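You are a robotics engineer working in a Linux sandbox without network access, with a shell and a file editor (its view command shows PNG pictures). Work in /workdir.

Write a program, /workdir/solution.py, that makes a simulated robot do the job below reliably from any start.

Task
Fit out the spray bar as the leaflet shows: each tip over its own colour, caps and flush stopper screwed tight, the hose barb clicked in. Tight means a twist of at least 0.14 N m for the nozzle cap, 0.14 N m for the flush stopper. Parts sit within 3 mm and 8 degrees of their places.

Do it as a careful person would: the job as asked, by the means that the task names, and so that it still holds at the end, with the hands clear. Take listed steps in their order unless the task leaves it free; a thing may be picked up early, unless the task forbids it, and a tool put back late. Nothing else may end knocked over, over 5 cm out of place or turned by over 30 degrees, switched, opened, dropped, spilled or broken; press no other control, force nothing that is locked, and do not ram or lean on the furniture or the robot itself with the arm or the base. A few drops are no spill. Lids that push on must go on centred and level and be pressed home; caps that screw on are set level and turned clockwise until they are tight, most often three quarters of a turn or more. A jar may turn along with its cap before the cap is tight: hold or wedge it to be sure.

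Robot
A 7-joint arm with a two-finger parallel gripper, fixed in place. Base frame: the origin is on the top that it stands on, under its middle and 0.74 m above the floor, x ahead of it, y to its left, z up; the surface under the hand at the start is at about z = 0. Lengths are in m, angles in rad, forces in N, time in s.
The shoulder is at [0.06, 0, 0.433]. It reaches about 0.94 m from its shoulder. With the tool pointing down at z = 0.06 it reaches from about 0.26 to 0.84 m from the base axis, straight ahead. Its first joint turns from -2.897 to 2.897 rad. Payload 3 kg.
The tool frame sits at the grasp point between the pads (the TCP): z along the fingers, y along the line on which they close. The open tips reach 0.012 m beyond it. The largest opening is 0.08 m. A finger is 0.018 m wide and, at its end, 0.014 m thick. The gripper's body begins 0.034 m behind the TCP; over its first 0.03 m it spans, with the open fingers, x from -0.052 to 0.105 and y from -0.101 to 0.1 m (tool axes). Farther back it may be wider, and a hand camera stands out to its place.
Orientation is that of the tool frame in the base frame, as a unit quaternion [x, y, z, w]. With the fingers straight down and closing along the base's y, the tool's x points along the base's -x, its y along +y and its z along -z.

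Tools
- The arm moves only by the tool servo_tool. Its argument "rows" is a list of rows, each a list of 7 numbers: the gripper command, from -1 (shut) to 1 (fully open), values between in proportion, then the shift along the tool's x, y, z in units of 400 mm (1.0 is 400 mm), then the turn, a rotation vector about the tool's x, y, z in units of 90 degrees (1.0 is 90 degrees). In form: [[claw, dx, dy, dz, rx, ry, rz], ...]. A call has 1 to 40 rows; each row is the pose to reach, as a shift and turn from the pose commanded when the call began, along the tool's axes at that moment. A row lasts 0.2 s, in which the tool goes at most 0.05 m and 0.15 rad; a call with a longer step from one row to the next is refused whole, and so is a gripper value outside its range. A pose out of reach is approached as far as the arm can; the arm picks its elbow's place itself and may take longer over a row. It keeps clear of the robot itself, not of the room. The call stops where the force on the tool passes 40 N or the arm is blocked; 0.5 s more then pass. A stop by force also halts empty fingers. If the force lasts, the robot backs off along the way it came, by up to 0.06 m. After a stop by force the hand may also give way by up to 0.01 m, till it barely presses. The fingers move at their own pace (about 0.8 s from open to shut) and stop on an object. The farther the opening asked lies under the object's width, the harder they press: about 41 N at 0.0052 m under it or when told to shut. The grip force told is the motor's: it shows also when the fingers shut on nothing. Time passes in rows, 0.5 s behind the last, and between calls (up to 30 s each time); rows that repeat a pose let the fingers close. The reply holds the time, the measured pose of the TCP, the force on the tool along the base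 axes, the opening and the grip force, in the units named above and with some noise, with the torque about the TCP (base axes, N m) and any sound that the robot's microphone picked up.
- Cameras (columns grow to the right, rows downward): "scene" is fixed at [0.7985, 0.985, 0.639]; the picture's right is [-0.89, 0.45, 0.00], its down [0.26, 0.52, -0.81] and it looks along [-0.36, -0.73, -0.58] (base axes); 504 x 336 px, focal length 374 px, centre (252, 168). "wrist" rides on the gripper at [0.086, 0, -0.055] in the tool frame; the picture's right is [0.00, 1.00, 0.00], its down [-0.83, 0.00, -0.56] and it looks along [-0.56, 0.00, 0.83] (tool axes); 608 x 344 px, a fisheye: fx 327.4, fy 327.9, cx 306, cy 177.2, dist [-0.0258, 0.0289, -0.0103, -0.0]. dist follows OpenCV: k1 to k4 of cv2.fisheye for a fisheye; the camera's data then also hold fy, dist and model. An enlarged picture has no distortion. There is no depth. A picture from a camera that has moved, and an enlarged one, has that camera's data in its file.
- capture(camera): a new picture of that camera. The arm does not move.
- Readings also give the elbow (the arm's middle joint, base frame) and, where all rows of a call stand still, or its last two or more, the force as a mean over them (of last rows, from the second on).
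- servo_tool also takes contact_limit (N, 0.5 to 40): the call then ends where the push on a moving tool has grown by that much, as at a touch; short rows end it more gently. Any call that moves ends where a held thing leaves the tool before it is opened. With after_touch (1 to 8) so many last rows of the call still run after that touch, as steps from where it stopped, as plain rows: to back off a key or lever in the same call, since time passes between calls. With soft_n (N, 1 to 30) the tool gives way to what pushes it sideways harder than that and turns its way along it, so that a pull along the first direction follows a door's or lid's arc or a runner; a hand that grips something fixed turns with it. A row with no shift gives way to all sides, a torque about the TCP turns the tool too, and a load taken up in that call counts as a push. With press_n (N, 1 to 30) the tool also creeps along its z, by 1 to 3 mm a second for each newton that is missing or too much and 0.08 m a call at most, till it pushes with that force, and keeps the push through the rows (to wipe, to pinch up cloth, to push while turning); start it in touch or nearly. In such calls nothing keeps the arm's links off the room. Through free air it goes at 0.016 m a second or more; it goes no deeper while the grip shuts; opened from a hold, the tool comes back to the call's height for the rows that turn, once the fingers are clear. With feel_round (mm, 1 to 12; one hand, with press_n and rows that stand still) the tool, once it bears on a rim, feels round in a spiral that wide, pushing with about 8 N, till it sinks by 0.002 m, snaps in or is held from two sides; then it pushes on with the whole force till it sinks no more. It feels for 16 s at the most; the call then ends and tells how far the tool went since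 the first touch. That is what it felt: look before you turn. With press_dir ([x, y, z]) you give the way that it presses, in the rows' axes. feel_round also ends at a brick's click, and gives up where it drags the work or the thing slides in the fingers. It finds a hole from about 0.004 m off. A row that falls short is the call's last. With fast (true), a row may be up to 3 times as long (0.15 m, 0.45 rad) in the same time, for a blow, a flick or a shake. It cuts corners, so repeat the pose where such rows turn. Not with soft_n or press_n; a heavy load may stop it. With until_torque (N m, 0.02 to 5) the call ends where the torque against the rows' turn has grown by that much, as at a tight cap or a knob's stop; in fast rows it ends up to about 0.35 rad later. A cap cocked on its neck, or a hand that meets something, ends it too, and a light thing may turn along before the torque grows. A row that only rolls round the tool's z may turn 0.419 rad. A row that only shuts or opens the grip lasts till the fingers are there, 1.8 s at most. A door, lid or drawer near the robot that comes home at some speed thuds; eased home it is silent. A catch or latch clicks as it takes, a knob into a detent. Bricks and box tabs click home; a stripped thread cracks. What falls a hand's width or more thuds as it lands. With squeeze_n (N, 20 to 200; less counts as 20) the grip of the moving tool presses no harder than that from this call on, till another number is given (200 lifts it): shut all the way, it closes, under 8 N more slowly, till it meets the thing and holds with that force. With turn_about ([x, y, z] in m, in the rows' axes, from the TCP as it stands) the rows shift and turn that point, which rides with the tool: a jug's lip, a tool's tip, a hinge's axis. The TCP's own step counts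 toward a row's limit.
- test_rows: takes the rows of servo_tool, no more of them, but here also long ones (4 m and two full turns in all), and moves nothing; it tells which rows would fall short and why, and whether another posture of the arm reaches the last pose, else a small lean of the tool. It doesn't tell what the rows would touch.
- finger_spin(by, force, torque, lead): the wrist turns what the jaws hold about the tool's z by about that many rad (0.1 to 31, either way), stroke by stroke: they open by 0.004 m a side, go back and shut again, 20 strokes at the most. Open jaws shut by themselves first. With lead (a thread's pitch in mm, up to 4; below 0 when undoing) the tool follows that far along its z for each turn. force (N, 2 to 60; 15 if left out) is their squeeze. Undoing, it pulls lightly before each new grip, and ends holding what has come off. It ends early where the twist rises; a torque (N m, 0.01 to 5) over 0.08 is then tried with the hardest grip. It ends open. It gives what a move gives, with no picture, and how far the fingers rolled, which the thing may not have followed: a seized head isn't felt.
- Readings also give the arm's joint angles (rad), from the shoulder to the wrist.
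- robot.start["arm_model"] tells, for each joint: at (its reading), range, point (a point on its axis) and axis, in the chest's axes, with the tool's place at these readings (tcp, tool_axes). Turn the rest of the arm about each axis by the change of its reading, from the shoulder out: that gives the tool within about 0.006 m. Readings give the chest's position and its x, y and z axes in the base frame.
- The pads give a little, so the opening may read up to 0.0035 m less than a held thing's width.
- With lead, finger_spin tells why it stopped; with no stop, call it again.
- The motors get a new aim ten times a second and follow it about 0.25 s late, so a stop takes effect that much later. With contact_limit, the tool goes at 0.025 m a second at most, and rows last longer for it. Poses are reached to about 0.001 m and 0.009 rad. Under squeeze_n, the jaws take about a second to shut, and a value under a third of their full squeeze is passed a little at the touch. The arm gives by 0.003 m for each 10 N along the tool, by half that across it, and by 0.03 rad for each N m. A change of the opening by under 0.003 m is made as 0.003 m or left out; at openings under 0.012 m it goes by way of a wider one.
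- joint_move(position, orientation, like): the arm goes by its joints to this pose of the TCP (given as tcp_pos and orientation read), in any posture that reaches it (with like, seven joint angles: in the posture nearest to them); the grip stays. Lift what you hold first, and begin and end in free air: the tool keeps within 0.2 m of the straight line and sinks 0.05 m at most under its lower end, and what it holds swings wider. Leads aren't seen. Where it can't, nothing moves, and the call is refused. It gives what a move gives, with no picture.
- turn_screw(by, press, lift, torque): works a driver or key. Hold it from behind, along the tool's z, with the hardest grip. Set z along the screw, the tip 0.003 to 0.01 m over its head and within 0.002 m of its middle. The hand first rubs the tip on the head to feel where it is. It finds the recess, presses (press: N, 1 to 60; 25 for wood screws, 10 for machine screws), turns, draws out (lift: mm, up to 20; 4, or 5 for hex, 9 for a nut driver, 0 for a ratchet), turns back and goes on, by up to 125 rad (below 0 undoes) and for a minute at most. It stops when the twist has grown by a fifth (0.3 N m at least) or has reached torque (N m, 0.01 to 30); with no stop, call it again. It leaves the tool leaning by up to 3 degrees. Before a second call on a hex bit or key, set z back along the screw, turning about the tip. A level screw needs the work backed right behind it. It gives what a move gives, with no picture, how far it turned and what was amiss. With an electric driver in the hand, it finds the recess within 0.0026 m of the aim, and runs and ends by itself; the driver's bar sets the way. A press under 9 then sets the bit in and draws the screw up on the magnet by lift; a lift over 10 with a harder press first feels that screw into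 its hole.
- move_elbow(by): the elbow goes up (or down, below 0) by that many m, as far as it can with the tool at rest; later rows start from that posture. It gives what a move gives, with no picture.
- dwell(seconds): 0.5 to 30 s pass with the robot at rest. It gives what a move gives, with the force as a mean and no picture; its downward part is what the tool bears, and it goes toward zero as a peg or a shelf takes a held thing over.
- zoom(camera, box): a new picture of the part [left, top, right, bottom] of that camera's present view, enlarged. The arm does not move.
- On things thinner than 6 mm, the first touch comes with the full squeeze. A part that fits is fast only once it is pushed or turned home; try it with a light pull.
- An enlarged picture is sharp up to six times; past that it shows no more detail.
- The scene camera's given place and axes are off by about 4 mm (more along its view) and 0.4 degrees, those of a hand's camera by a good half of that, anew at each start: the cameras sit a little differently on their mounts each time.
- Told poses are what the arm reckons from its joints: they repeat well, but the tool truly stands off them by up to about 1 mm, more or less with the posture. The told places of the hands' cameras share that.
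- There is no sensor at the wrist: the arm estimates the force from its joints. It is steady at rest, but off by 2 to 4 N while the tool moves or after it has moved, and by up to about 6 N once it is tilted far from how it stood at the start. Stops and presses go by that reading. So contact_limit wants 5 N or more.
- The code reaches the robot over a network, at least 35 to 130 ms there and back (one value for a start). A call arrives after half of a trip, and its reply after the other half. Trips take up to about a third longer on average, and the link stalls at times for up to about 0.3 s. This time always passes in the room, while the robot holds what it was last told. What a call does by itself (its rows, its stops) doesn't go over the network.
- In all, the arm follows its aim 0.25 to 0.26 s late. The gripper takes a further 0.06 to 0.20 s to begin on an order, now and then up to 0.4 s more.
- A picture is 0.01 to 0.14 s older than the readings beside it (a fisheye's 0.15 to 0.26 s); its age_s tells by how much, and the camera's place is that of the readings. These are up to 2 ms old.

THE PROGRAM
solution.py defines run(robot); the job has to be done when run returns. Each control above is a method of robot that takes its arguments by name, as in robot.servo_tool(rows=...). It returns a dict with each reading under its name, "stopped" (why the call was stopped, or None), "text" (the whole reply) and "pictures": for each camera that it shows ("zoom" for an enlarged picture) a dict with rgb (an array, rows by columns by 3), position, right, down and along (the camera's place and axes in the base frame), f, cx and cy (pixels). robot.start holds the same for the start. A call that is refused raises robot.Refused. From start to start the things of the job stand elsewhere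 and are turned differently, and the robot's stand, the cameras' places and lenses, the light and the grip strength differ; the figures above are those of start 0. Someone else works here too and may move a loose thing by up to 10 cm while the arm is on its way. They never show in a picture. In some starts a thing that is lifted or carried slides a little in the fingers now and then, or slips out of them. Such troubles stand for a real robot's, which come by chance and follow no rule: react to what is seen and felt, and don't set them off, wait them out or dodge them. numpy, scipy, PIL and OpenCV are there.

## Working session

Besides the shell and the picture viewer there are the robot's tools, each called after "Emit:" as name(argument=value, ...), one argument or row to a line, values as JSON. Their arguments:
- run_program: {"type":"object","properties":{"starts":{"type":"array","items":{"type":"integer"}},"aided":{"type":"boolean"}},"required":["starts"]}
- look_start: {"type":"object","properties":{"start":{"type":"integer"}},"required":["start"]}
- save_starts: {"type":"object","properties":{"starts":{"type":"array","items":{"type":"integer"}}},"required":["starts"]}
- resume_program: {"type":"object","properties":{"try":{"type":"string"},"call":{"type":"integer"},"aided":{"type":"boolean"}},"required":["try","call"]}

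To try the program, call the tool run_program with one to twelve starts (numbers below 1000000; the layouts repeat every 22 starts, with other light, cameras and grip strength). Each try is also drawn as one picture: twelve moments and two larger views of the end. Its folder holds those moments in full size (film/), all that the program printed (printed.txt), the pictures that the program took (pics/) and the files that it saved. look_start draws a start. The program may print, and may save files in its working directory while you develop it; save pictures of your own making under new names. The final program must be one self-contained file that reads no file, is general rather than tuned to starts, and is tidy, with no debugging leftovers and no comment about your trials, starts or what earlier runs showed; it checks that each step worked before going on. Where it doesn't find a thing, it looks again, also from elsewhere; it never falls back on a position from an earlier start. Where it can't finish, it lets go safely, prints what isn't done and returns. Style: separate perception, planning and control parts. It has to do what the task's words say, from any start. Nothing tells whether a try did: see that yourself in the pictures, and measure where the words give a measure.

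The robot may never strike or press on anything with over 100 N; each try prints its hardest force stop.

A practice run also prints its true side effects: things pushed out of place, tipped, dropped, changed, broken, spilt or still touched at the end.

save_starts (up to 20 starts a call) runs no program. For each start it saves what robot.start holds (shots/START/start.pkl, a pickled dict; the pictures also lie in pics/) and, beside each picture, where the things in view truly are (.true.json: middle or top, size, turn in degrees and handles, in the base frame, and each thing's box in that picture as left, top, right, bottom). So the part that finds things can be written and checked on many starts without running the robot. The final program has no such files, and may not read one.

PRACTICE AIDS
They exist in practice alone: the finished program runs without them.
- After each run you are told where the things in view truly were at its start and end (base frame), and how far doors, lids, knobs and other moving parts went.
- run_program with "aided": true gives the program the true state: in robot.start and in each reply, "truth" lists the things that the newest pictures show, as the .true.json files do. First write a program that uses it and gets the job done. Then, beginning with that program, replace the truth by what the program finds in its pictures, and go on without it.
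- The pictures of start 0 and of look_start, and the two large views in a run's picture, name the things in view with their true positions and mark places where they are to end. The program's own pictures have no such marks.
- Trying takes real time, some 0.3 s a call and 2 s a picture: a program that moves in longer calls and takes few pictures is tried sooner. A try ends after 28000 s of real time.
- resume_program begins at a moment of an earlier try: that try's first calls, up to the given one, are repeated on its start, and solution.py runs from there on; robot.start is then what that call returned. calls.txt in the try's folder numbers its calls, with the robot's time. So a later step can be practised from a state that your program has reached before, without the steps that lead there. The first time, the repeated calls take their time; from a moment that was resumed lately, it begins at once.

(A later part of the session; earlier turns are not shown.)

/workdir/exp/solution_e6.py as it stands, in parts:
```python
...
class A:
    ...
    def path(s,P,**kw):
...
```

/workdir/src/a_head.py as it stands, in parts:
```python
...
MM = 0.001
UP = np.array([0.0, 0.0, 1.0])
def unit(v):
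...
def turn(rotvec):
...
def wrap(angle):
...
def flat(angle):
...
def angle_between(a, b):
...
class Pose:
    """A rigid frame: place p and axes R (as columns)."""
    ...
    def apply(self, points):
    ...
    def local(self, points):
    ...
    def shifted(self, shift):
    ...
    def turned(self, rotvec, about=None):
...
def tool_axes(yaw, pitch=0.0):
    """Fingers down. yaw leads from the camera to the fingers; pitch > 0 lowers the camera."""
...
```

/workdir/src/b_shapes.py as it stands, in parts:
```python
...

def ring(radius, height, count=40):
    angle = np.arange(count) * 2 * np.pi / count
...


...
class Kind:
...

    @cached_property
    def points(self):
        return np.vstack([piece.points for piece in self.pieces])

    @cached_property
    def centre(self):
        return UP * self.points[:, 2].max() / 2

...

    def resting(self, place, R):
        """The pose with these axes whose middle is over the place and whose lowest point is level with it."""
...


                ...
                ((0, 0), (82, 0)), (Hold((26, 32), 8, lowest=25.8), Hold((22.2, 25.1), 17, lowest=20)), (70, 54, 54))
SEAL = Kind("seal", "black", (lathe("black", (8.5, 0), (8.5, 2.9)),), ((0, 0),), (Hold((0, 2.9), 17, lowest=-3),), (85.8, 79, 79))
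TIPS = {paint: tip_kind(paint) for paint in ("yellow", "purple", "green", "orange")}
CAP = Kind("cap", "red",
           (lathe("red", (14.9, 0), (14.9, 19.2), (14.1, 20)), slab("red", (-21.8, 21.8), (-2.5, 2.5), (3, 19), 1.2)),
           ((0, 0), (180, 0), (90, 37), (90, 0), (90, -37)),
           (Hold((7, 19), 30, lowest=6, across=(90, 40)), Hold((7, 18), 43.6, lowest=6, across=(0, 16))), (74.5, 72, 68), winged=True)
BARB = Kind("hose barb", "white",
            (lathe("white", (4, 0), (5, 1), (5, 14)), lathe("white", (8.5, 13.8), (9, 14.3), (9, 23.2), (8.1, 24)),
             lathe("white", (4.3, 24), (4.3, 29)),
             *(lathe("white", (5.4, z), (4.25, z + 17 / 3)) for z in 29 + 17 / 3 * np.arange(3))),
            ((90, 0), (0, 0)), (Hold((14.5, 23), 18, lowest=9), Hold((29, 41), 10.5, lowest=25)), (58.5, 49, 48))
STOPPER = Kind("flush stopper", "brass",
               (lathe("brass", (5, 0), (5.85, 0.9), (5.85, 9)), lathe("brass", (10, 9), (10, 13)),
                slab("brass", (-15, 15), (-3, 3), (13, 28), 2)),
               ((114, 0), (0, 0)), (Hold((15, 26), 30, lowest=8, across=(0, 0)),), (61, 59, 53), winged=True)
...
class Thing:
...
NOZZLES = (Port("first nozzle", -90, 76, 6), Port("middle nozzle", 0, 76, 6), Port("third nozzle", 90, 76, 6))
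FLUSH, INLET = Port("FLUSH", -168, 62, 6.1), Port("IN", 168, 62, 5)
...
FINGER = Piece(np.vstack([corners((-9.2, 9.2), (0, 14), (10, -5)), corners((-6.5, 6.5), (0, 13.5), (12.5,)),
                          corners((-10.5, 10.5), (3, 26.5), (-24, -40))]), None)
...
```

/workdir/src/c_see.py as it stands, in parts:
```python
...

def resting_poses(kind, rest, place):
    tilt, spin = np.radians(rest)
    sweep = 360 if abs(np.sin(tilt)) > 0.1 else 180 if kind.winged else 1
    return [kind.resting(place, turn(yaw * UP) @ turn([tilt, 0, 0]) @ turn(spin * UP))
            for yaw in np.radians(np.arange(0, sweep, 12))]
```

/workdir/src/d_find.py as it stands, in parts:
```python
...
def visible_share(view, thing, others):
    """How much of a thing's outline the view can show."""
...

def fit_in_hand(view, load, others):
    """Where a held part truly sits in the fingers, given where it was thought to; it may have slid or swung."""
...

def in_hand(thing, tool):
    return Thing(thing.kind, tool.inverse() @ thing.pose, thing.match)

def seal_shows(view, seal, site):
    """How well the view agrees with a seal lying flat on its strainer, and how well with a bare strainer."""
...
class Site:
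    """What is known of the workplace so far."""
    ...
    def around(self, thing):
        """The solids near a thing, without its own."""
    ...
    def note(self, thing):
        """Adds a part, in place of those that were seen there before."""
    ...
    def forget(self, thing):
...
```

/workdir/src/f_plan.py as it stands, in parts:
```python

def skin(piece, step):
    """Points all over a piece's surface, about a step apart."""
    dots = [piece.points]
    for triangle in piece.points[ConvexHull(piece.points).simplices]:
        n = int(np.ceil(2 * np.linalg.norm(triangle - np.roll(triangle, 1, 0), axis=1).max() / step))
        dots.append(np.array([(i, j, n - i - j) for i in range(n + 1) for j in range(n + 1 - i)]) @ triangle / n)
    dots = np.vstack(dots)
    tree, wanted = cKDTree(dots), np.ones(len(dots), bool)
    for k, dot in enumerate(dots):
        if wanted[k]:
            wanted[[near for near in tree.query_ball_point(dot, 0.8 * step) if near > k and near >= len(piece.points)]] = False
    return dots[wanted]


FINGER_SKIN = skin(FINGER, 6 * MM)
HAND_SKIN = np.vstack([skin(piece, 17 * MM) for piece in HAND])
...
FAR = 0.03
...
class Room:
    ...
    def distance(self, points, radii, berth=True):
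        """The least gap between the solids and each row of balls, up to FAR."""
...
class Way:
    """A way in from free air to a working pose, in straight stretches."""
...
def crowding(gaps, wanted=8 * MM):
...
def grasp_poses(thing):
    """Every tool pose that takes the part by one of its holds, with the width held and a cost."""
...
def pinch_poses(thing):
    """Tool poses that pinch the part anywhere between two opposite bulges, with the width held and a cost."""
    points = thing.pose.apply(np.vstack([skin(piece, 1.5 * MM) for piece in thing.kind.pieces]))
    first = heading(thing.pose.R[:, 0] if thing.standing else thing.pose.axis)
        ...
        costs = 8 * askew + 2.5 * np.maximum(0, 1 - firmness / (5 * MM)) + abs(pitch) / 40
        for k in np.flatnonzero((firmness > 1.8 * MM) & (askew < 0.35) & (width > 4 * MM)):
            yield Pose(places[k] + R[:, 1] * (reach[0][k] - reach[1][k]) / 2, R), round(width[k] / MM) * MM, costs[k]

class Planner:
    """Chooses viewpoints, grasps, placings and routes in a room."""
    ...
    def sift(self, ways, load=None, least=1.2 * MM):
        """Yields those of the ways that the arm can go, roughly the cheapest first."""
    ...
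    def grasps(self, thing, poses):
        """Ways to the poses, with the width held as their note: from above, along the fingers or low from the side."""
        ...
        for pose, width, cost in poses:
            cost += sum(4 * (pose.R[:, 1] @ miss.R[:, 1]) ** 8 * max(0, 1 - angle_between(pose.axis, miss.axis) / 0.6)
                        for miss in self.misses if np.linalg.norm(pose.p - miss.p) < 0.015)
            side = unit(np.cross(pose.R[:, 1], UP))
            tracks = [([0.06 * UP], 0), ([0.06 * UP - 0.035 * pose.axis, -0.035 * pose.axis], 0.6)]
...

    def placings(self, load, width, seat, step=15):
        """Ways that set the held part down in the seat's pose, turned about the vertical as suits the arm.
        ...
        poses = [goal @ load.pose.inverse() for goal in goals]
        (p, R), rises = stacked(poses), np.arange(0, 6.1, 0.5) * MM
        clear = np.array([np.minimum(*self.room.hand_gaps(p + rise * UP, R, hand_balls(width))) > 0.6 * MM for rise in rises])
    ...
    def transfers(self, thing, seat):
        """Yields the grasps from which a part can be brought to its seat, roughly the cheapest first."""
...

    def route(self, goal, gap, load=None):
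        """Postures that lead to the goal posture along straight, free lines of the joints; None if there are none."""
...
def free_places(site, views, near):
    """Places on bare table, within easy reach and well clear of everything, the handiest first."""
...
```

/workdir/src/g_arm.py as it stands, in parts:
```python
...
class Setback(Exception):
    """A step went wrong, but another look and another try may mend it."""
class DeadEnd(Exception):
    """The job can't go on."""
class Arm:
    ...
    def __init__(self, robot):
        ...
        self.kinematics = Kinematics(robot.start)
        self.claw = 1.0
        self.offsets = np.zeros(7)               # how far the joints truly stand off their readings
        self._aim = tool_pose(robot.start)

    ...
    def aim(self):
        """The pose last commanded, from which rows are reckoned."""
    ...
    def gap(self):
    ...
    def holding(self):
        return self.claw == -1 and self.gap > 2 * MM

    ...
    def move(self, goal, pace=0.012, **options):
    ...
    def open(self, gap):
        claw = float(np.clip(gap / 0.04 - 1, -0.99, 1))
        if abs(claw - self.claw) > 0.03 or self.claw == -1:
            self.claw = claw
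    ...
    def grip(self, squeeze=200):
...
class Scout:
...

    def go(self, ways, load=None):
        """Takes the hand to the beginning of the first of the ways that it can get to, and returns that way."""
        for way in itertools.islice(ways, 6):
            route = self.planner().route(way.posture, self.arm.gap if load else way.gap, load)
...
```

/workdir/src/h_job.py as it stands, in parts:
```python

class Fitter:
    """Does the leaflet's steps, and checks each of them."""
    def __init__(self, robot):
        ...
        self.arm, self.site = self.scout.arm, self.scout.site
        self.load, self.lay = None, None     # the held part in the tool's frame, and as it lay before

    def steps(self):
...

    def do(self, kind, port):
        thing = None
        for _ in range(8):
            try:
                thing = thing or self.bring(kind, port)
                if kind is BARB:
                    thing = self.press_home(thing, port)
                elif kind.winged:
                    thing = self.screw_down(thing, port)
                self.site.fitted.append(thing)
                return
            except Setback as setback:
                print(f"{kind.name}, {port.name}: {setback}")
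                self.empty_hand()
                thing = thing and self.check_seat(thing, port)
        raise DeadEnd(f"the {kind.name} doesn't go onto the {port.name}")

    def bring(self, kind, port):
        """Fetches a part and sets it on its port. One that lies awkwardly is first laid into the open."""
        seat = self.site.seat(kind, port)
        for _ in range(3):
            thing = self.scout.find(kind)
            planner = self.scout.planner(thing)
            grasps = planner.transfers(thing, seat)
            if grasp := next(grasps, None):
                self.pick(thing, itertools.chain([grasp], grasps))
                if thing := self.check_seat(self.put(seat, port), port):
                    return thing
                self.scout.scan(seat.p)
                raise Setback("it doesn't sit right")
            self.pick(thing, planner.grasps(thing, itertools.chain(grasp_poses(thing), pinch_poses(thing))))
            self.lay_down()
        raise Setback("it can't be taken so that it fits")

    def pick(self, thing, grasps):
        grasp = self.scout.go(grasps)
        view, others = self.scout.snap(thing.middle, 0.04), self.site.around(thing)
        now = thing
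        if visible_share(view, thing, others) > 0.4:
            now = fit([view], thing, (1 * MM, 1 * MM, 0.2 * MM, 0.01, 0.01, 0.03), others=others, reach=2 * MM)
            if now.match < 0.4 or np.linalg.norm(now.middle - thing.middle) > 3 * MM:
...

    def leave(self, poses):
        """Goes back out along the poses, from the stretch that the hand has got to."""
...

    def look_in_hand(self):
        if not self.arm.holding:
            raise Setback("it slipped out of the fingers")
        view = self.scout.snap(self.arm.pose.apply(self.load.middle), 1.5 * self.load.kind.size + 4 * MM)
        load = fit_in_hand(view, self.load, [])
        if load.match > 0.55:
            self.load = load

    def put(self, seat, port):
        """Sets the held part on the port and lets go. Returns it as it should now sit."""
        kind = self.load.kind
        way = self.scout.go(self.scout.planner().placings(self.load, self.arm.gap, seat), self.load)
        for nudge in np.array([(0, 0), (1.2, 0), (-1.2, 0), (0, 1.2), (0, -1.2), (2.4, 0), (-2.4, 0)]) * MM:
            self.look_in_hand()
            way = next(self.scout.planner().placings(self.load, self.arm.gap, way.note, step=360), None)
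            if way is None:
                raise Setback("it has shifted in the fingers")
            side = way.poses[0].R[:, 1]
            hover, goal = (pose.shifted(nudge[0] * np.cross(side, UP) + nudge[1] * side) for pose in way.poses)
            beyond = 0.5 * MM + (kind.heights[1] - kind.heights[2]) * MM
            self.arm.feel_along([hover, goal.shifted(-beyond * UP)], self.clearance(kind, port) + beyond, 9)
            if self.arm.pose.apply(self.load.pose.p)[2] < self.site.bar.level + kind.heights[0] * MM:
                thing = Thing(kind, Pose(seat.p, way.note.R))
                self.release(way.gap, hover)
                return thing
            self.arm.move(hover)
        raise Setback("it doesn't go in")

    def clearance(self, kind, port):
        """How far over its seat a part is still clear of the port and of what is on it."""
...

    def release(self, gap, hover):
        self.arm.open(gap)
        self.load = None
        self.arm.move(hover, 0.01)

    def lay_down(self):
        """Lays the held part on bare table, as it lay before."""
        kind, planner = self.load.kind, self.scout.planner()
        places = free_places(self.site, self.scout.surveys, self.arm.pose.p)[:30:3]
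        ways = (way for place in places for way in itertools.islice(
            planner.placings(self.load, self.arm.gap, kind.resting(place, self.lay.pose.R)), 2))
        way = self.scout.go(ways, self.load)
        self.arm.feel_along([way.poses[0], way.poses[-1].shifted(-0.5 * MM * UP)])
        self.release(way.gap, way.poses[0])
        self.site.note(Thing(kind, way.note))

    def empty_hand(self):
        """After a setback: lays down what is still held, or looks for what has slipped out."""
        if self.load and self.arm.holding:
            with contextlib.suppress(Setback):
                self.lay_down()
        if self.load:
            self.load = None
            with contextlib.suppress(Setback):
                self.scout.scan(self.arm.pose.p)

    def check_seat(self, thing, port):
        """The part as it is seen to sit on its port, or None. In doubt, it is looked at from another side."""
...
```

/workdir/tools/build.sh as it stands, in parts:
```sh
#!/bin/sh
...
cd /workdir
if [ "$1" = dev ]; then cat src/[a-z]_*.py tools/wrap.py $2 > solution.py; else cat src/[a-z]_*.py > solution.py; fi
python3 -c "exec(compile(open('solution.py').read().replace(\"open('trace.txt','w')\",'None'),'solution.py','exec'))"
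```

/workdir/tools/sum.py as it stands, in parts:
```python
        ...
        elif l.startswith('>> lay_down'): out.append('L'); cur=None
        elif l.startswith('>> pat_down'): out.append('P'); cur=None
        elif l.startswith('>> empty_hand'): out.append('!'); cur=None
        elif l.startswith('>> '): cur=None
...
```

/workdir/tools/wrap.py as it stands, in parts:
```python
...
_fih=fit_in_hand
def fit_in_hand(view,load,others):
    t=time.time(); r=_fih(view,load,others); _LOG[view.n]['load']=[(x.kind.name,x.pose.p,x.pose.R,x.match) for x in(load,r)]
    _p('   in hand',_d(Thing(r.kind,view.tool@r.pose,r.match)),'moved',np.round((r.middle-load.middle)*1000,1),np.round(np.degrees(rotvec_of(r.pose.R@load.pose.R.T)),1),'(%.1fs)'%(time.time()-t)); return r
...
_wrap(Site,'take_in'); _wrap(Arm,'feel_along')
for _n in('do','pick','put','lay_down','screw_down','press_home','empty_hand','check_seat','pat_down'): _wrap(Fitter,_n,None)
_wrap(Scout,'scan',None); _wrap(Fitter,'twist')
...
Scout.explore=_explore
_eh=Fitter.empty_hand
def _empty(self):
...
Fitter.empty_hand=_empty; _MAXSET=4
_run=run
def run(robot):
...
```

View /tmp/m.png

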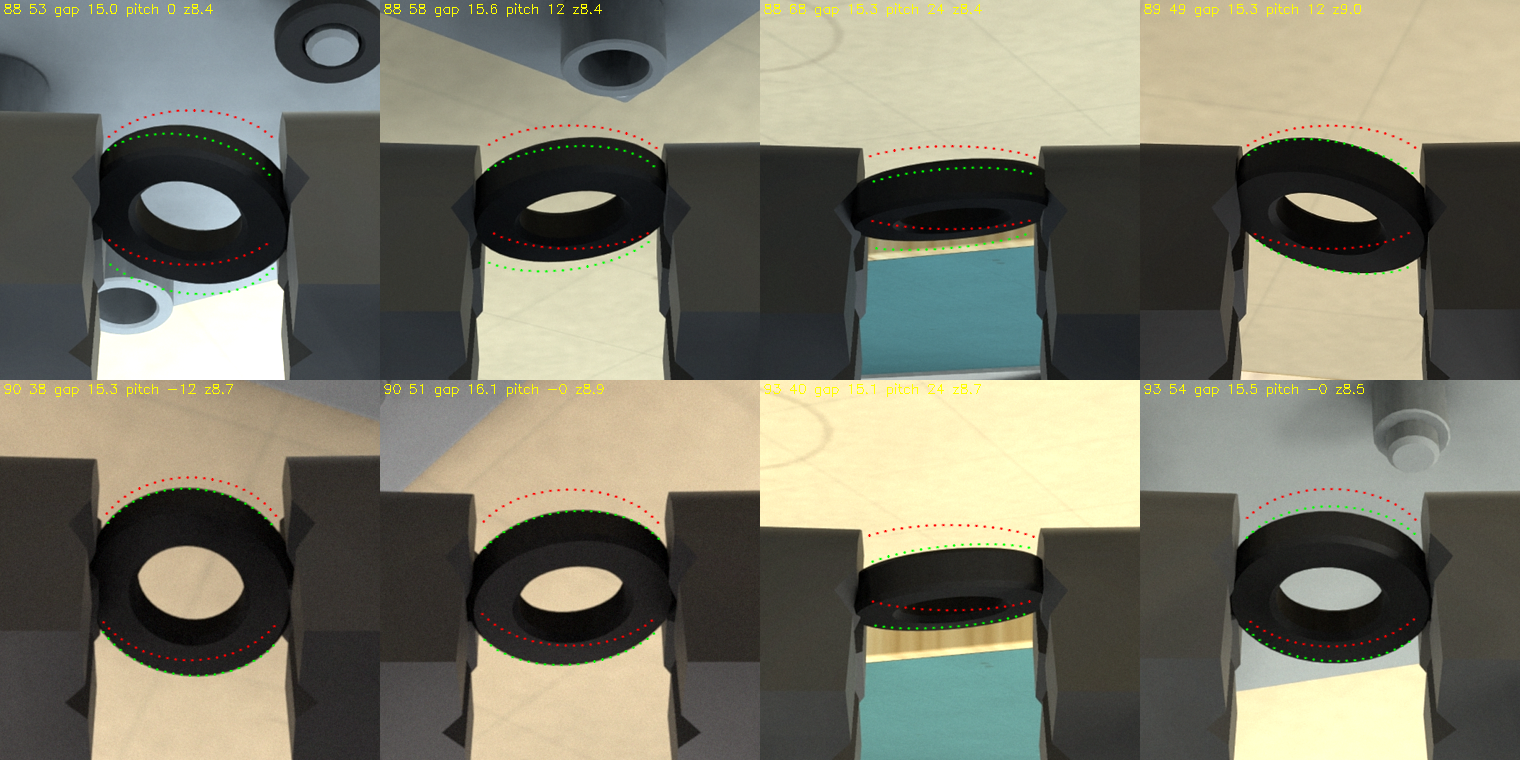

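```bash
cd /workdir && python3 tools/sum.py 023 c; grep -h "squeeze_n" runs/023*/trace.txt | grep -o "gap [0-9.]*" | sort -k2 -n | uniq -c | awk '{printf "%s:%s ",$3,$1}'
```

```text
3_start88 / stra 2 / stra ! L 1 / stra 5 / seal 0 ! L 5 / seal 7 ! L ! 0 L
      12 bar [434.6 273.1  -0.3] 45.19 mount [-1.6  0.4  1.7] [1.3 7.2 1.9] res [1.7 2. ]
3_start89 / stra 1 / stra ! 1 / stra 1 / seal 1 / seal 1 / seal 1 / yell 1 / purp 1 / gree 1 / cap 1 / cap 1 / cap 1 / hose 3 / flus 1
      12 bar [470.3 166.7   0.2] 45.06 mount [ 2.4  0.6 -0.6] [-1.1 -2.5  2.8] res [0.8 0.9]
3_start90 / stra 1 / stra 1 / stra 1 / seal 1 / seal 1 P / seal 1 / yell 1 / purp 1 / gree 1 / cap 1 / cap 1 / cap 1 / hose 3 / flus L 1
      12 bar [ 450.1 -214.8   -0. ] -0.01 mount [-0.4  2.5  3.1] [ 3.2  0.8 -1.8] res [2.  0.6]
3_start91 / stra 1 / stra 1 / stra ! 1 / seal 1 / seal 1 / seal 1 / yell 1 / purp 1 / gree 1 / cap 0 ! 1 / cap L L 1 / cap 1 / hose 1 / flus L L L ! L L L ! L L L
      12 bar [505.7 201.4   0. ] 45.01 mount [ 1.2 -0.2  0.6] [-1.9 -0.3 -3.3] res [0.9 1.4]
3_start92 / stra 1 / stra 1 / stra 1 / seal 1 / seal 1 / seal 1 / yell 1 / purp 1 / gree 1 / cap 1 / cap 1 / cap 1 / hose ! 1 / flus L 1
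      12 bar [470.2 166.3  -0.2] 44.98 mount [-1.5  0.9 -2.5] [ 4.6 -1.   0.2] res [1.3 1.1]
3_start93 / stra 1 / stra 3 / stra 1 / seal 3 / seal 1 / seal 1 P / yell 1 / purp 1 / gree 1 / cap 1 / cap 1 / cap 1 / hose L 7 ! L 2 / flus L L L ! L L L ! 1
      12 bar [435.1 271.6  -0.5] 44.92 mount [0.8 1.2 1.7] [ 1.4 -6.  -2.9] res [1.2 1.2]
0.0:3 4.9:1 5.1:1 5.2:12 5.3:6 5.4:6 6.2:2 6.3:1 6.5:8 6.6:1 6.7:4 6.8:2 7.9:1 8.1:4 10.4:13 10.9:2 11.2:10 11.3:3 15.0:1 15.1:2 15.3:4 15.4:2 15.5:1 15.6:3 15.8:1 15.9:3 16.1:2 16.5:1 16.6:5 26.8:1 27.0:1 28.6:6 28.9:5 29.0:2 29.1:6 29.2:8 29.3:17 29.4:39 29.5:12 32.3:1 43.2:1 45.0:1 
```

```bash
cd /workdir && export PYTHONPATH=$PYTHONPATH:. && cat > /tmp/e.py <<'E'
from tools.ed import sub
sub('b_shapes.py','17, lowest=-3),)','17, lowest=-1.9),)',
'''    @cached_property
    def centre(self):''','''    @cached_property
    def skin(self):
        return np.vstack([skin(piece, 1.5 * MM) for piece in self.pieces])

    @cached_property
    def centre(self):''',
'''    def resting(self, place, R):''','''    def rest_axes(self, rest):
        tilt, spin = np.radians(rest)
        return turn([tilt, 0, 0]) @ turn(spin * UP)

    def resting(self, place, R):''',
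'''def ring(radius''','''def skin(piece, step):
    """Points all over a piece's surface, about a step apart."""
    dots = [piece.points]
    for triangle in piece.points[ConvexHull(piece.points).simplices]:
        n = int(np.ceil(2 * np.linalg.norm(triangle - np.roll(triangle, 1, 0), axis=1).max() / step))
        dots.append(np.array([(i, j, n - i - j) for i in range(n + 1) for j in range(n + 1 - i)]) @ triangle / n)
    dots = np.vstack(dots)
    tree, wanted = cKDTree(dots), np.ones(len(dots), bool)
    for k, dot in enumerate(dots):
        if wanted[k]:
            wanted[[near for near in tree.query_ball_point(dot, 0.8 * step) if near > k and near >= len(piece.points)]] = False
    return dots[wanted]


def ring(radius''')
sub('e_kin.py',('def skin(piece','FINGER_SKIN'),'')
sub('c_see.py',('def resting_poses',None),'''def resting_poses(kind, rest, place):
    sweep = 360 if rest[0] % 180 else 180 if kind.winged else 1
    return [kind.resting(place, turn(yaw * UP) @ kind.rest_axes(rest)) for yaw in np.radians(np.arange(0, sweep, 12))]
''')
sub('d_find.py',('def fit_in_hand','def in_hand'),'''def fit_in_hand(view, load):
    """Where a held part truly sits in the fingers, given where it was thought to; it may have slid or swung."""
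    axes, thing = view.tool.R, Thing(load.kind, view.tool @ load.pose)
    loose = (0.5 * MM, 0.4 * MM, 2.5 * MM, 0.25, 0.1, 0.05) if load.kind is SEAL else (1.5 * MM, 0.4 * MM, 1.5 * MM, 0.03, 0.1, 0.05)
    best = firm = fit([view], thing, (0.4 * MM, 0.3 * MM, 0.3 * MM, 0.02, 0.008, 0.03), axes, reach=2.5 * MM)
    for tries, (swing, x, z) in enumerate(itertools.product((0, -0.2, 0.2, -0.45, 0.45), (0, -4 * MM, 4 * MM), (0, -4 * MM, 4 * MM))):
        if best.match > (0.72 if tries else 0.9):
            break
        start = thing.pose.turned(swing * axes[:, 1], view.tool.apply([0, 0, 0.006])).shifted(axes @ [x, 0, z])
        other = fit([view], Thing(load.kind, start), loose, axes, reach=2.5 * MM)
        if other.match > max(best.match + 0.08, min(0.75, firm.match + 0.25)):
            best = other
    return in_hand(best, view.tool) if best.match > 0.5 else load


''')
sub('f_plan.py','''thing.pose.apply(np.vstack([skin(piece, 1.5 * MM) for piece in thing.kind.pieces]))''','thing.pose.apply(thing.kind.skin)',
'(width > 4 * MM)','(width > 4.5 * MM)',
'''class Planner:''','''def restings(load):
    """Axes in which a held part can be let go so that it lies still, the hand leaning no more than it can; the best first."""
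    kind, pitches = load.kind, np.radians(np.arange(-48, 33, 2))
    choices = np.array([tool_axes(0, pitch) for pitch in pitches]) @ load.pose.R
    spins = np.array([turn(spin * UP) for spin in np.radians(np.arange(0, 360, 180 if kind.winged else 4))])
    found = []
    for rest in kind.rests:
        misfits = np.arccos(np.clip(choices[:, 2] @ (spins @ kind.rest_axes(rest)[2]).T, -1, 1)).min(1)
        k = np.argmin(misfits + 0.05 * np.abs(pitches))
        found.append((max(misfits[k], 0.35), rest[0] == 180, abs(pitches[k]), k))
    return [choices[k] for misfit, *_, k in sorted(found) if misfit == min(found)[0]]


def lifting_poses(thing):
    """Tool poses that take the part in any way. One that lies upside down is best taken so that it can be laid on its side."""
    stuck = {}
    for pose, width, cost in itertools.chain(grasp_poses(thing), pinch_poses(thing)):
        key = pose.R.tobytes()
        if key not in stuck:
            stuck[key] = thing.pose.axis[2] < -0.8 and restings(in_hand(thing, pose))[0][2, 2] < -0.8
        yield pose, width, cost + 10 * stuck[key]


class Planner:''',
'''    def placings(self, load, width, seat, step=15):''','''    def placings(self, load, width, seat, step=15, drop=7 * MM):''',
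'np.arange(0, 6.1, 0.5) * MM','np.arange(0, drop + 0.1 * MM, 0.5 * MM)',
'''    def route(self, goal''','''    def stagings(self, load, width, places, seat):
        """Yields ways to lay the held part down at one of the places: first those from which it can go on to the seat."""
        spare = []
        for place, R in itertools.product(places, restings(load)):
            for way in itertools.islice(self.placings(load, width, load.kind.resting(place, R), 45, 14 * MM), 4):
                if len(spare) < 24 and not next(self.transfers(Thing(load.kind, way.note), seat), None):
                    spare.append(way)
                elif len(spare) < 24:
                    yield way
        yield from spare

    def drags(self, thing):
        """Ways to press the shut fingertips on a part and draw it along the table into the open."""
        points, ways = thing.pose.apply(thing.kind.skin), []
        top = points[points[:, 2] > points[:, 2].max() - 1.5 * MM]
        spot = np.append(top[:, :2].mean(0), top[:, 2].max())
        for way in map(flat, np.radians(np.arange(0, 360, 15))):
            gaps = self.room.distance(points + np.linspace(0, 0.055, 12)[:, None, None] * way, np.zeros(len(points)))
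            if gaps.min() < min(gaps[0] - 0.5 * MM, MM):
                continue
            for yaw, pitch, ahead in itertools.product(range(0, 360, 15), (0, -15, 15, -30), (0, 4, 8)):
                R = tool_axes(np.radians(yaw), np.radians(pitch))
                tips = FINGER.points * [1, 0, 1] @ R.T
                start = Pose(spot + ahead * MM * way - tips[tips[:, 2] < tips[:, 2].min() + 0.1 * MM].mean(0), R)
                cost = crowding(gaps[-1], FAR) + crowding(gaps[2:].min()) + abs(pitch) / 30 + ahead / 6
                ways.append(Way([start.shifted(0.055 * way + 0.05 * UP), start.shifted(0.055 * way + 0.003 * UP), start.shifted(0.003 * UP), start], 0, cost))
        return self.sift(ways)

    def route(self, goal''')
sub('g_arm.py','''        self.claw = 1.0
''','''        self.claw = 1.0
        self.load = None                         # the part that was taken, in the tool's frame
''','self.claw == -1 and self.gap > 2 * MM','self.load is not None and self.gap > MM',
'''        claw = float(np.clip(gap / 0.04 - 1, -0.99, 1))
''','''        claw, self.load = float(np.clip(gap / 0.04 - 1, -0.99, 1)), None
''',
'''    def go(self, ways, load=None):
        """Takes the hand to the beginning of the first of the ways that it can get to, and returns that way."""
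''','''    def go(self, ways):
        """Takes the hand to the beginning of the first of the ways that it can get to, and returns that way."""
        load = self.arm.load
''')
sub('h_job.py','''        self.load, self.lay = None, None     # the held part in the tool's frame, and as it lay before
''','',
('    def do(self','    def leave('),'''    def do(self, kind, port):
        seat, thing = self.site.seat(kind, port), None
        for _ in range(10):
            try:
                self.empty_hand(seat)
                thing = thing and self.check_seat(thing, port)
                thing = thing or self.bring(kind, port)
                if kind is BARB:
                    thing = self.press_home(thing, port)
                elif kind.winged:
                    thing = self.screw_down(thing, port)
                self.site.fitted.append(thing)
                return
            except Setback as setback:
                print(f"{kind.name}, {port.name}: {setback}")
        raise DeadEnd(f"the {kind.name} doesn't go onto the {port.name}")

    def bring(self, kind, port):
        """Fetches a part and sets it on its port. One that lies awkwardly is first brought into the open."""
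        seat = self.site.seat(kind, port)
        for _ in range(4):
            thing = self.scout.find(kind)
            planner = self.scout.planner(thing)
            if grasps := if_any(planner.transfers(thing, seat)):
                self.pick(thing, grasps)
                if thing := self.check_seat(self.put(seat, port), port):
                    return thing
                self.scout.scan(seat.p)
                raise Setback("it doesn't sit right")
            if grasps := if_any(planner.grasps(thing, lifting_poses(thing))):
                self.pick(thing, grasps)
                self.lay_down(seat)
            else:
                self.drag(thing, planner.drags(thing))
        raise Setback("it can't be taken so that it fits")

    def pick(self, thing, grasps):
        grasp = self.scout.go(grasps)
        view, others = self.scout.snap(thing.middle, 0.04), self.site.around(thing)
        now = thing
        if visible_share(view, thing, others) > 0.4:
            now = fit([view], thing, (1 * MM, 1 * MM, 0.2 * MM, 0.01, 0.01, 0.03), others=others, reach=2 * MM)
            if now.match < 0.4 or np.linalg.norm(now.middle - thing.middle) > 3 * MM:
                raise Setback("it isn't where it was")
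        poses = [pose.shifted(now.middle - thing.middle) for pose in grasp.poses]
        sink = 2.5 * MM if thing.kind is SEAL and not thing.perched else 0
        if self.arm.feel_along(poses[:-1] + [poses[-1].shifted(-sink * UP)]) > sink + 2.5 * MM:
            self.site.misses.append(poses[-1])
            self.leave(poses)
            raise Setback("the fingers met something")
        self.arm.grip(20 if thing.kind is SEAL else 200)
        if self.arm.gap < MM or not -4.5 * MM < self.arm.gap - grasp.note < 2 * MM:
            self.site.misses.append(poses[-1])
            self.arm.open(grasp.gap)
            self.leave(poses)
            raise Setback("the fingers missed it")
        self.site.forget(thing)
        tool = self.arm.pose
        self.arm.load = squared(in_hand(now, tool.shifted(tool.R[:, 1] * tool.local(poses[-1].p)[1])))
        self.leave(poses)
        self.look_in_hand()

    def drag(self, thing, ways):
        """Presses on a part that the fingers can't get round, and draws it into the open."""
        way = self.scout.go(ways)
        over, end, start, touch = way.poses
        if self.arm.feel_along(way.poses[:3], 0.003) < 3 * MM:
            self.arm.feel_along([start, touch.shifted(-4 * MM * UP)], force=5)
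            self.arm.move(self.arm.aim.shifted(end.p - start.p), 2 * MM, press_n=7, press_dir=(-touch.R[2]).tolist())
            self.site.forget(thing)
            self.site.note(Thing(thing.kind, thing.pose.shifted(end.p - start.p)))
        self.arm.move(end)
        self.arm.move(over)

''',
('    def look_in_hand','    def clearance'),'''    def look_in_hand(self):
        load = self.arm.load
        if not self.arm.holding:
            raise Setback("it slipped out of the fingers")
        self.arm.load = fit_in_hand(self.scout.snap(self.arm.pose.apply(load.middle), 1.5 * load.kind.size + 4 * MM), load)

    def put(self, seat, port):
        """Sets the held part on the port and lets go. Returns it as it should now sit."""
        arm, kind = self.arm, self.arm.load.kind
        way = self.scout.go(self.scout.planner().placings(arm.load, arm.gap, seat))
        for nudge in NUDGES:
            self.look_in_hand()
            way = next(self.scout.planner().placings(arm.load, arm.gap, way.note, step=360), None)
            if way is None:
                raise Setback("it has shifted in the fingers")
            side = way.poses[0].R[:, 1]
            hover, goal = (pose.shifted(nudge[0] * np.cross(side, UP) + nudge[1] * side) for pose in way.poses)
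            beyond = 0.5 * MM + (kind.heights[1] - kind.heights[2]) * MM
            arm.feel_along([hover, goal.shifted(-beyond * UP)], self.clearance(kind, port) + beyond, 15 if kind is BARB else 9)
            if arm.holding and arm.pose.apply(arm.load.pose.p)[2] < self.site.bar.level + kind.heights[0] * MM:
                self.release(way.gap, hover)
                return Thing(kind, Pose(seat.p, way.note.R))
            arm.move(hover)
        raise Setback("it doesn't go in")

''',
('    def release(','    def check_seat'),'''    def release(self, gap, hover):
        self.arm.open(gap)
        self.arm.move(hover, 0.01)

    def lay_down(self, seat):
        """Lays the held part on bare table, if it can be so that it is easy to take to the seat from there."""
        load = self.arm.load
        places = free_places(self.site, self.scout.surveys, self.arm.pose.p)[:30:3]
        way = self.scout.go(self.scout.planner().stagings(load, self.arm.gap, places, seat))
        if not self.arm.holding:
            raise Setback("it slipped out of the fingers")
        self.arm.feel_along([way.poses[0], way.poses[-1].shifted(-0.5 * MM * UP)])
        self.release(way.gap, way.poses[0])
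        self.site.note(Thing(load.kind, way.note))

    def empty_hand(self, seat):
        """After a setback: lays down what is still held, or looks for what has slipped out."""
        if self.arm.holding:
            self.lay_down(seat)
        elif self.arm.load:
            self.arm.load = None
            self.scout.scan(self.arm.pose.p)

''',
('        if self.load and self.arm.holding:\n            with contextlib.suppress(Setback):\n                self.lay_down()\n        self.arm.move(self.arm.pose.shifted(max(0.17','def run'),'''        """Lets go of what is still held, on the table or on whatever lies under the hand, and lifts the hand."""
        if self.arm.holding:
            with contextlib.suppress(Setback):
                self.lay_down(self.site.seat(self.arm.load.kind, NOZZLES[1]))
        if self.arm.holding:
            self.arm.feel_along([self.arm.pose, self.arm.pose.shifted(-self.arm.pose.p[2] * UP)])
            self.arm.open(self.arm.gap + 8 * MM)
        self.arm.move(self.arm.pose.shifted(max(0.17 - self.arm.pose.p[2], 0) * UP), contact_limit=15)


''',
'''class Fitter:''','''# Where a part is tried when it doesn't go in at once: ahead and sideways of the hand.
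NUDGES = [np.zeros(3), *(radius * MM * flat(np.radians(angle)) for radius, angles in
                         ((1.1, (0, 180, 90, 270)), (2.1, (0, 180, 45, 225, 135, 315, 90, 270))) for angle in angles)]


def if_any(ways):
    """The ways as they are, or None if there are none."""
    first = next(ways, None)
    return first and itertools.chain([first], ways)


class Fitter:''')
sub('d_find.py','''def seal_shows''','''def squared(load):
    """A part that lies nearly square to the pads is set quite square by them."""
    axis = load.pose.axis
    if abs(axis[1]) > 0.15:
        return load
    return Thing(load.kind, load.pose.turned(np.cross(axis, unit(axis * [1, 0, 1])), np.array([0, 0, 0.006])))


def seal_shows''')
sub('tools/wrap.py',"def fit_in_hand(view,load,others):\n    t=time.time(); r=_fih(view,load,others)","def fit_in_hand(view,load):\n    t=time.time(); r=_fih(view,load)",
"'press_home','empty_hand',","'press_home','drag',",
("_eh=Fitter.empty_hand","_run=run"),'''_MAXSET=5; _print=print
def print(*a,**k):
    _print(*a,**k)
    if _sys._getframe(1).f_code.co_name=='do':
        _p('>> setback',*a); _S['setbacks']=_S.get('setbacks',0)+1
        if _S['setbacks']>_MAXSET: raise DeadEnd('dev abort')
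''')
sub('tools/sum.py',"'>> empty_hand'): out.append('!')","'>> setback'): out.append('!')","        elif l.startswith('>> pat_down')","        elif l.startswith('>> drag'): out.append('D'); cur=None\n        elif l.startswith('>> pat_down')")
E
python3 /tmp/e.py && tools/build.sh dev && cat > /tmp/a.py <<'E'
exec(open('tools/dev.py').read())
import os
for r,kind,port,n in ((RUNS[12],STOPPER,FLUSH,13),(RUNS[17],CAP,NOZZLES[0],9)):
    site,P,eye=world(r,n); f='/tmp/true_%s.pkl'%r[-2:]
    if not os.path.exists(f): pickle.dump([(t.kind.name,t.pose.p,t.pose.R) for t in true_things(r)],open(f,'wb'))
    ts=[Thing(KB[k],Pose(p,R)) for k,p,R in pickle.load(open(f,'rb'))]
    th=min((t for t in ts if t.kind is kind),key=lambda t:np.linalg.norm(site.bar.pose.local(t.middle)-[-0.05,0.027,0]))
    site.loose=[th]; print(r,site.bar.pose.local(th.middle),site.bar.pose.R.T@th.pose.R[:,0],site.bar.pose.R.T@th.pose.axis)
    t0=time.time()
    for w in itertools.islice(P(th).drags(th),4):
        R=w.poses[-1].R; print(site.bar.pose.local(w.poses[-1].p),site.bar.pose.R.T@(w.poses[1].p-w.poses[2].p),'cost %.1f pitch %.0f'%(w.cost,-np.degrees(np.arcsin(R[2,0]))),site.bar.pose.R.T@R[:,1],time.time()-t0)
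E
python3 /tmp/a.py
```

```text
Traceback (most recent call last):
  File "/tmp/e.py", line 30, in <module>
    sub('e_kin.py',('def skin(piece','FINGER_SKIN'),'')
    ~~~^^^^^^^^^^^^^^^^^^^^^^^^^^^^^^^^^^^^^^^^^^^^^^^^
  File "/workdir/tools/ed.py", line 5, in sub
    i=s.index(a[0]); j=s.index(a[1],i+1) if a[1] else len(s); s=s[:i]+b+s[j:]
ValueError: substring not found
```

```bash
cd /workdir && export PYTHONPATH=$PYTHONPATH:. && python3 - <<'E'
s=open('/tmp/e.py').read()
i=s.index("sub('e_kin.py'"); s="from tools.ed import sub\n"+s[i:].replace("sub('e_kin.py'","sub('f_plan.py'")
open('/tmp/e.py','w').write(s)
E
python3 /tmp/e.py && tools/build.sh dev && head -12 src/f_plan.py && cat > /tmp/a.py <<'E'
exec(open('tools/dev.py').read())
import os
for r,kind,port,n in ((RUNS[12],STOPPER,FLUSH,13),(RUNS[17],CAP,NOZZLES[0],9)):
    site,P,eye=world(r,n); f='/tmp/true_%s.pkl'%r[-2:]
    if not os.path.exists(f): pickle.dump([(t.kind.name,t.pose.p,t.pose.R) for t in true_things(r)],open(f,'wb'))
    ts=[Thing(KB[k],Pose(p,R)) for k,p,R in pickle.load(open(f,'rb'))]
    th=min((t for t in ts if t.kind is kind),key=lambda t:np.linalg.norm(site.bar.pose.local(t.middle)-[-0.05,0.027,0]))
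    site.loose=[th]; print(r,site.bar.pose.local(th.middle),site.bar.pose.R.T@th.pose.R[:,0],site.bar.pose.R.T@th.pose.axis)
    t0=time.time()
    for w in itertools.islice(P(th).drags(th),4):
        R=w.poses[-1].R; print(site.bar.pose.local(w.poses[-1].p),site.bar.pose.R.T@(w.poses[1].p-w.poses[2].p),'cost %.1f pitch %.0f'%(w.cost,-np.degrees(np.arcsin(R[2,0]))),site.bar.pose.R.T@R[:,1],time.time()-t0)
E
python3 /tmp/a.py
```

```text
FINGER_SKIN = skin(FINGER, 6 * MM)
HAND_SKIN = np.vstack([skin(piece, 17 * MM) for piece in HAND])
WRIST_BALLS = np.array([[0, 0, -130, 47], [0, -60, -135, 35], [0, 0, -170, 52], [0, 0, -210, 56], [0, 0, -250, 52]]) * MM
FAR = 0.03


def hand_balls(gap, load=None):
    """The hand at that opening, and what it holds, as balls in the tool's frame: x, y, z and radius."""
    finger = FINGER_SKIN + [0, gap / 2, 0]
    parts = [(finger, 0), (finger * [1, -1, 1], 0), (HAND_SKIN, 3 * MM)]
runs/014_start56 [-0.0447  0.0265  0.0093] [-0.1449  0.9894  0.0005] [ 0.9035  0.1325 -0.4075]
[-0.0492  0.0304  0.0346] [0.    0.055 0.   ] cost 2.2 pitch -30 [-1.      0.0001  0.    ] 11.693004369735718
[-0.0503  0.0303  0.0346] [-0.0142  0.0531  0.    ] cost 2.2 pitch -30 [-1.      0.0001  0.    ] 11.711878061294556
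[-0.0482  0.0303  0.0346] [0.0142 0.0531 0.    ] cost 2.3 pitch -30 [-1.      0.0001  0.    ] 11.730347871780396
[-0.0472  0.0299  0.0346] [0.0275 0.0476 0.    ] cost 2.6 pitch -30 [-1.      0.0001  0.    ] 11.748650312423706
runs/014_start61 [-0.052   0.0271  0.0104] [ 0.9998 -0.0217 -0.0028] [0.0029 0.0038 1.    ]
[-0.0496  0.0318  0.0342] [0.0143 0.0531 0.    ] cost 2.3 pitch -15 [-1.      0.0004  0.    ] 7.065125465393066
[-0.0517  0.0321  0.0342] [0.    0.055 0.   ] cost 2.3 pitch -15 [-1.      0.0004  0.    ] 7.08381199836731
[-0.0517  0.0277  0.0346] [0.0143 0.0531 0.    ] cost 2.4 pitch -30 [-1.      0.0004  0.    ] 7.122148752212524
[-0.0517  0.0277  0.0346] [0.    0.055 0.   ] cost 2.4 pitch -30 [-1.      0.0004  0.    ] 7.139906167984009
```

```bash
cd /workdir && export PYTHONPATH=$PYTHONPATH:. && cat > /tmp/e.py <<'E'
from tools.ed import sub
sub('f_plan.py',('            cost += sum(4 * (pose.R','            side = unit'),'''            cost += self._distrust(pose)
''','''    def placings(''','''    def _distrust(self, pose):
        """A cost for poses like those that have failed."""
        return sum(4 * (pose.R[:, 1] @ miss.R[:, 1]) ** 8 * max(0, 1 - angle_between(pose.axis, miss.axis) / 0.6)
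                   for miss in self.misses if np.linalg.norm(pose.p - miss.p) < 0.015)

    def placings(''',
('        for way in map(flat, np.radians(np.arange(0, 360, 15))):','        return self.sift(ways)\n\n    def route'),
'''        pulls = [0.055 * flat(angle) for angle in np.radians(np.arange(0, 360, 15))]
        gaps = [self.room.distance(points + np.linspace(0, 1, 12)[:, None, None] * pull, np.zeros(len(points))) for pull in pulls]
        costs = [crowding(gap, FAR).mean() if gap.min() > min(gap[0] - 0.5 * MM, MM) else np.inf for gap in gaps]
        for k, yaw, pitch, ahead in itertools.product(np.argsort(costs)[:4], range(0, 360, 15), (0, -15, 15, -30), (0, 4, 8)):
            R = tool_axes(np.radians(yaw), np.radians(pitch))
            tips = FINGER.points * [1, 0, 1] @ R.T
            touch = Pose(spot + ahead * MM * unit(pulls[k]) - tips[tips[:, 2] < tips[:, 2].min() + 0.1 * MM].mean(0), R)
            track = pulls[k] + 0.05 * UP, pulls[k] + 3 * MM * UP, 3 * MM * UP
            ways.append(Way([*map(touch.shifted, track), touch], 0, costs[k] + abs(pitch) / 30 + ahead / 6 + self._distrust(touch)))
''')
sub('h_job.py','''        over, end, start, touch = way.poses
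''','''        over, end, start, touch = way.poses
        self.site.misses.append(touch)
''')
E
python3 /tmp/e.py && python3 /tmp/a.py && cat > /tmp/x.py <<'E'
_note=Site.note
def _n(self,t):
    l=self.bar.pose.local(t.middle)
    if t.kind is not CAP or np.linalg.norm(l[:2]-[-0.052,0.05])<0.06: _note(self,t)
Site.note=_n
def _steps(self):
    k=min(self.site.loose,key=lambda t:np.linalg.norm(self.site.bar.pose.local(t.middle)[:2]-[-0.05,0.027])).kind
    yield (k,FLUSH if k is STOPPER else NOZZLES[0])
    yield (BARB,INLET)
Fitter.steps=_steps; _MAXSET=1
E
tools/build.sh dev /tmp/x.py
```

```text
runs/014_start56 [-0.0447  0.0265  0.0093] [-0.1449  0.9894  0.0005] [ 0.9035  0.1325 -0.4075]
[-0.0492  0.0304  0.0346] [0.    0.055 0.   ] cost 2.6 pitch -30 [-1.      0.0001  0.    ] 3.3415331840515137
[-0.0503  0.0303  0.0346] [-0.0142  0.0531  0.    ] cost 2.7 pitch -30 [-1.      0.0001  0.    ] 3.3595023155212402
[-0.0482  0.0303  0.0346] [0.0142 0.0531 0.    ] cost 2.8 pitch -30 [-1.      0.0001  0.    ] 3.376842975616455
[-0.0472  0.0299  0.0346] [0.0275 0.0476 0.    ] cost 3.1 pitch -30 [-1.      0.0001  0.    ] 3.3940436840057373
runs/014_start61 [-0.052   0.0271  0.0104] [ 0.9998 -0.0217 -0.0028] [0.0029 0.0038 1.    ]
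[-0.0496  0.0318  0.0342] [0.0143 0.0531 0.    ] cost 3.0 pitch -15 [-1.      0.0004  0.    ] 3.357577085494995
[-0.0517  0.0277  0.0346] [0.0143 0.0531 0.    ] cost 3.1 pitch -30 [-1.      0.0004  0.    ] 3.389465808868408
[-0.0517  0.0321  0.0342] [0.    0.055 0.   ] cost 3.2 pitch -15 [-1.      0.0004  0.    ] 3.4046895503997803
[-0.0507  0.0316  0.0346] [0.0143 0.0531 0.    ] cost 3.2 pitch -30 [-1.      0.0004  0.    ] 3.4196815490722656
```

Emit:
run_program(
  starts=[100,105],
  aided=true,
)

```text
start 100: the program ran to its end; ended at 448 s after 218 calls; force stops 1, the hardest at 40 N; side effects: none; picture: runs/024_start100/film.png
truly, at the start (base frame, m): nozzle strainer middle [0.474, -0.673, 0.022], turned -43.0 degrees; rubber seal middle [0.548, -0.682, 0.017], turned 135.0 degrees; green nozzle tip middle [0.088, -0.23, 0.008], turned 28.0 degrees; nozzle strainer middle [0.303, -0.576, 0.017], turned -64.0 degrees; rubber seal middle [0.513, -0.647, 0.017], turned 135.0 degrees; purple nozzle tip middle [-0.122, -0.252, 0.008], turned 100.0 degrees; nozzle strainer middle [0.546, -0.46, 0.017], turned -143.0 degrees; rubber seal middle [0.478, -0.611, 0.017], turned 135.0 degrees; yellow nozzle tip middle [0.098, -0.277, 0.008], turned 47.0 degrees; nozzle cap middle [0.251, -0.224, 0.01], turned 170.0 degrees; nozzle cap middle [0.142, -0.39, 0.01], turned -38.0 degrees; nozzle cap middle [-0.009, -0.332, 0.01], turned 118.0 degrees; hose barb middle [0.256, -0.468, 0.009], turned -79.0 degrees; flush stopper middle [0.259, -0.384, 0.008], turned 53.0 degrees; orange nozzle tip middle [0.016, -0.249, 0.019], turned 135.0 degrees
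truly, at the end (base frame, m): nozzle strainer middle [0.474, -0.673, 0.022], turned -43.0 degrees; rubber seal middle [0.548, -0.682, 0.017], turned 135.0 degrees; nozzle strainer middle [0.303, -0.576, 0.017], turned -64.0 degrees; rubber seal middle [0.513, -0.647, 0.017], turned 135.0 degrees; nozzle strainer middle [0.546, -0.46, 0.017], turned -143.0 degrees; rubber seal middle [0.478, -0.611, 0.017], turned 135.0 degrees; nozzle cap middle [0.251, -0.224, 0.01], turned 170.0 degrees; nozzle cap middle [0.142, -0.39, 0.01], turned -38.0 degrees; nozzle cap middle [-0.009, -0.332, 0.01], turned 118.0 degrees; hose barb middle [0.391, -0.554, 0.071], turned -15.0 degrees; flush stopper middle [0.154, -0.316, 0.067], turned -45.0 degrees; leaflet middle [0.149, -0.748, 0.133], turned 133.0 degrees
The spray bar is fitted out.
real 479 s views 49

start 105: the program ran to its end; ended at 363 s after 172 calls; force stops 0; side effects: none; picture: runs/024_start105/film.png
truly, at the start (base frame, m): nozzle strainer middle [0.855, 0.194, 0.017], turned 138.0 degrees; rubber seal middle [0.718, 0.442, 0.017], turned -135.0 degrees; green nozzle tip middle [0.456, 0.054, 0.008], turned 150.0 degrees; nozzle strainer middle [0.646, 0.229, 0.017], turned -58.0 degrees; rubber seal middle [0.682, 0.406, 0.017], turned -135.0 degrees; purple nozzle tip middle [0.247, -0.178, 0.008], turned -139.0 degrees; nozzle strainer middle [0.529, 0.491, 0.017], turned 117.0 degrees; rubber seal middle [0.647, 0.371, 0.017], turned -135.0 degrees; yellow nozzle tip middle [0.291, 0.09, 0.008], turned 166.0 degrees; nozzle cap middle [0.413, 0.149, 0.01], turned 44.0 degrees; nozzle cap middle [0.394, 0.019, 0.01], turned -45.0 degrees; nozzle cap middle [0.323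, 0.138, 0.01], turned 84.0 degrees; hose barb middle [0.477, 0.412, 0.009], turned -73.0 degrees; flush stopper middle [0.391, -0.088, 0.008], turned 21.0 degrees
truly, at the end (base frame, m): nozzle strainer middle [0.855, 0.194, 0.017], turned 138.0 degrees; rubber seal middle [0.718, 0.442, 0.017], turned -135.0 degrees; green nozzle tip middle [0.456, 0.054, 0.008], turned 150.0 degrees; nozzle strainer middle [0.646, 0.229, 0.017], turned -58.0 degrees; rubber seal middle [0.682, 0.406, 0.017], turned -135.0 degrees; purple nozzle tip middle [0.247, -0.178, 0.008], turned -139.0 degrees; nozzle strainer middle [0.529, 0.491, 0.017], turned 117.0 degrees; rubber seal middle [0.647, 0.371, 0.017], turned -135.0 degrees; yellow nozzle tip middle [0.291, 0.09, 0.008], turned 166.0 degrees; nozzle cap middle [0.407, 0.102, 0.078], turned 15.0 degrees; nozzle cap middle [0.394, 0.019, 0.01], turned -45.0 degrees; nozzle cap middle [0.323, 0.138, 0.01], turned 84.0 degrees; hose barb middle [0.589, 0.285, 0.071], turned 15.0 degrees; flush stopper middle [0.391, -0.088, 0.008], turned 21.0 degrees; leaflet middle [0.72, -0.067, 0.133], turned -133.0 degrees
hose barb, IN: stopped on the way: the held thing left the tool; the commanded pose is now the measured one
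The spray bar is fitted out.
real 392 s views 42
```

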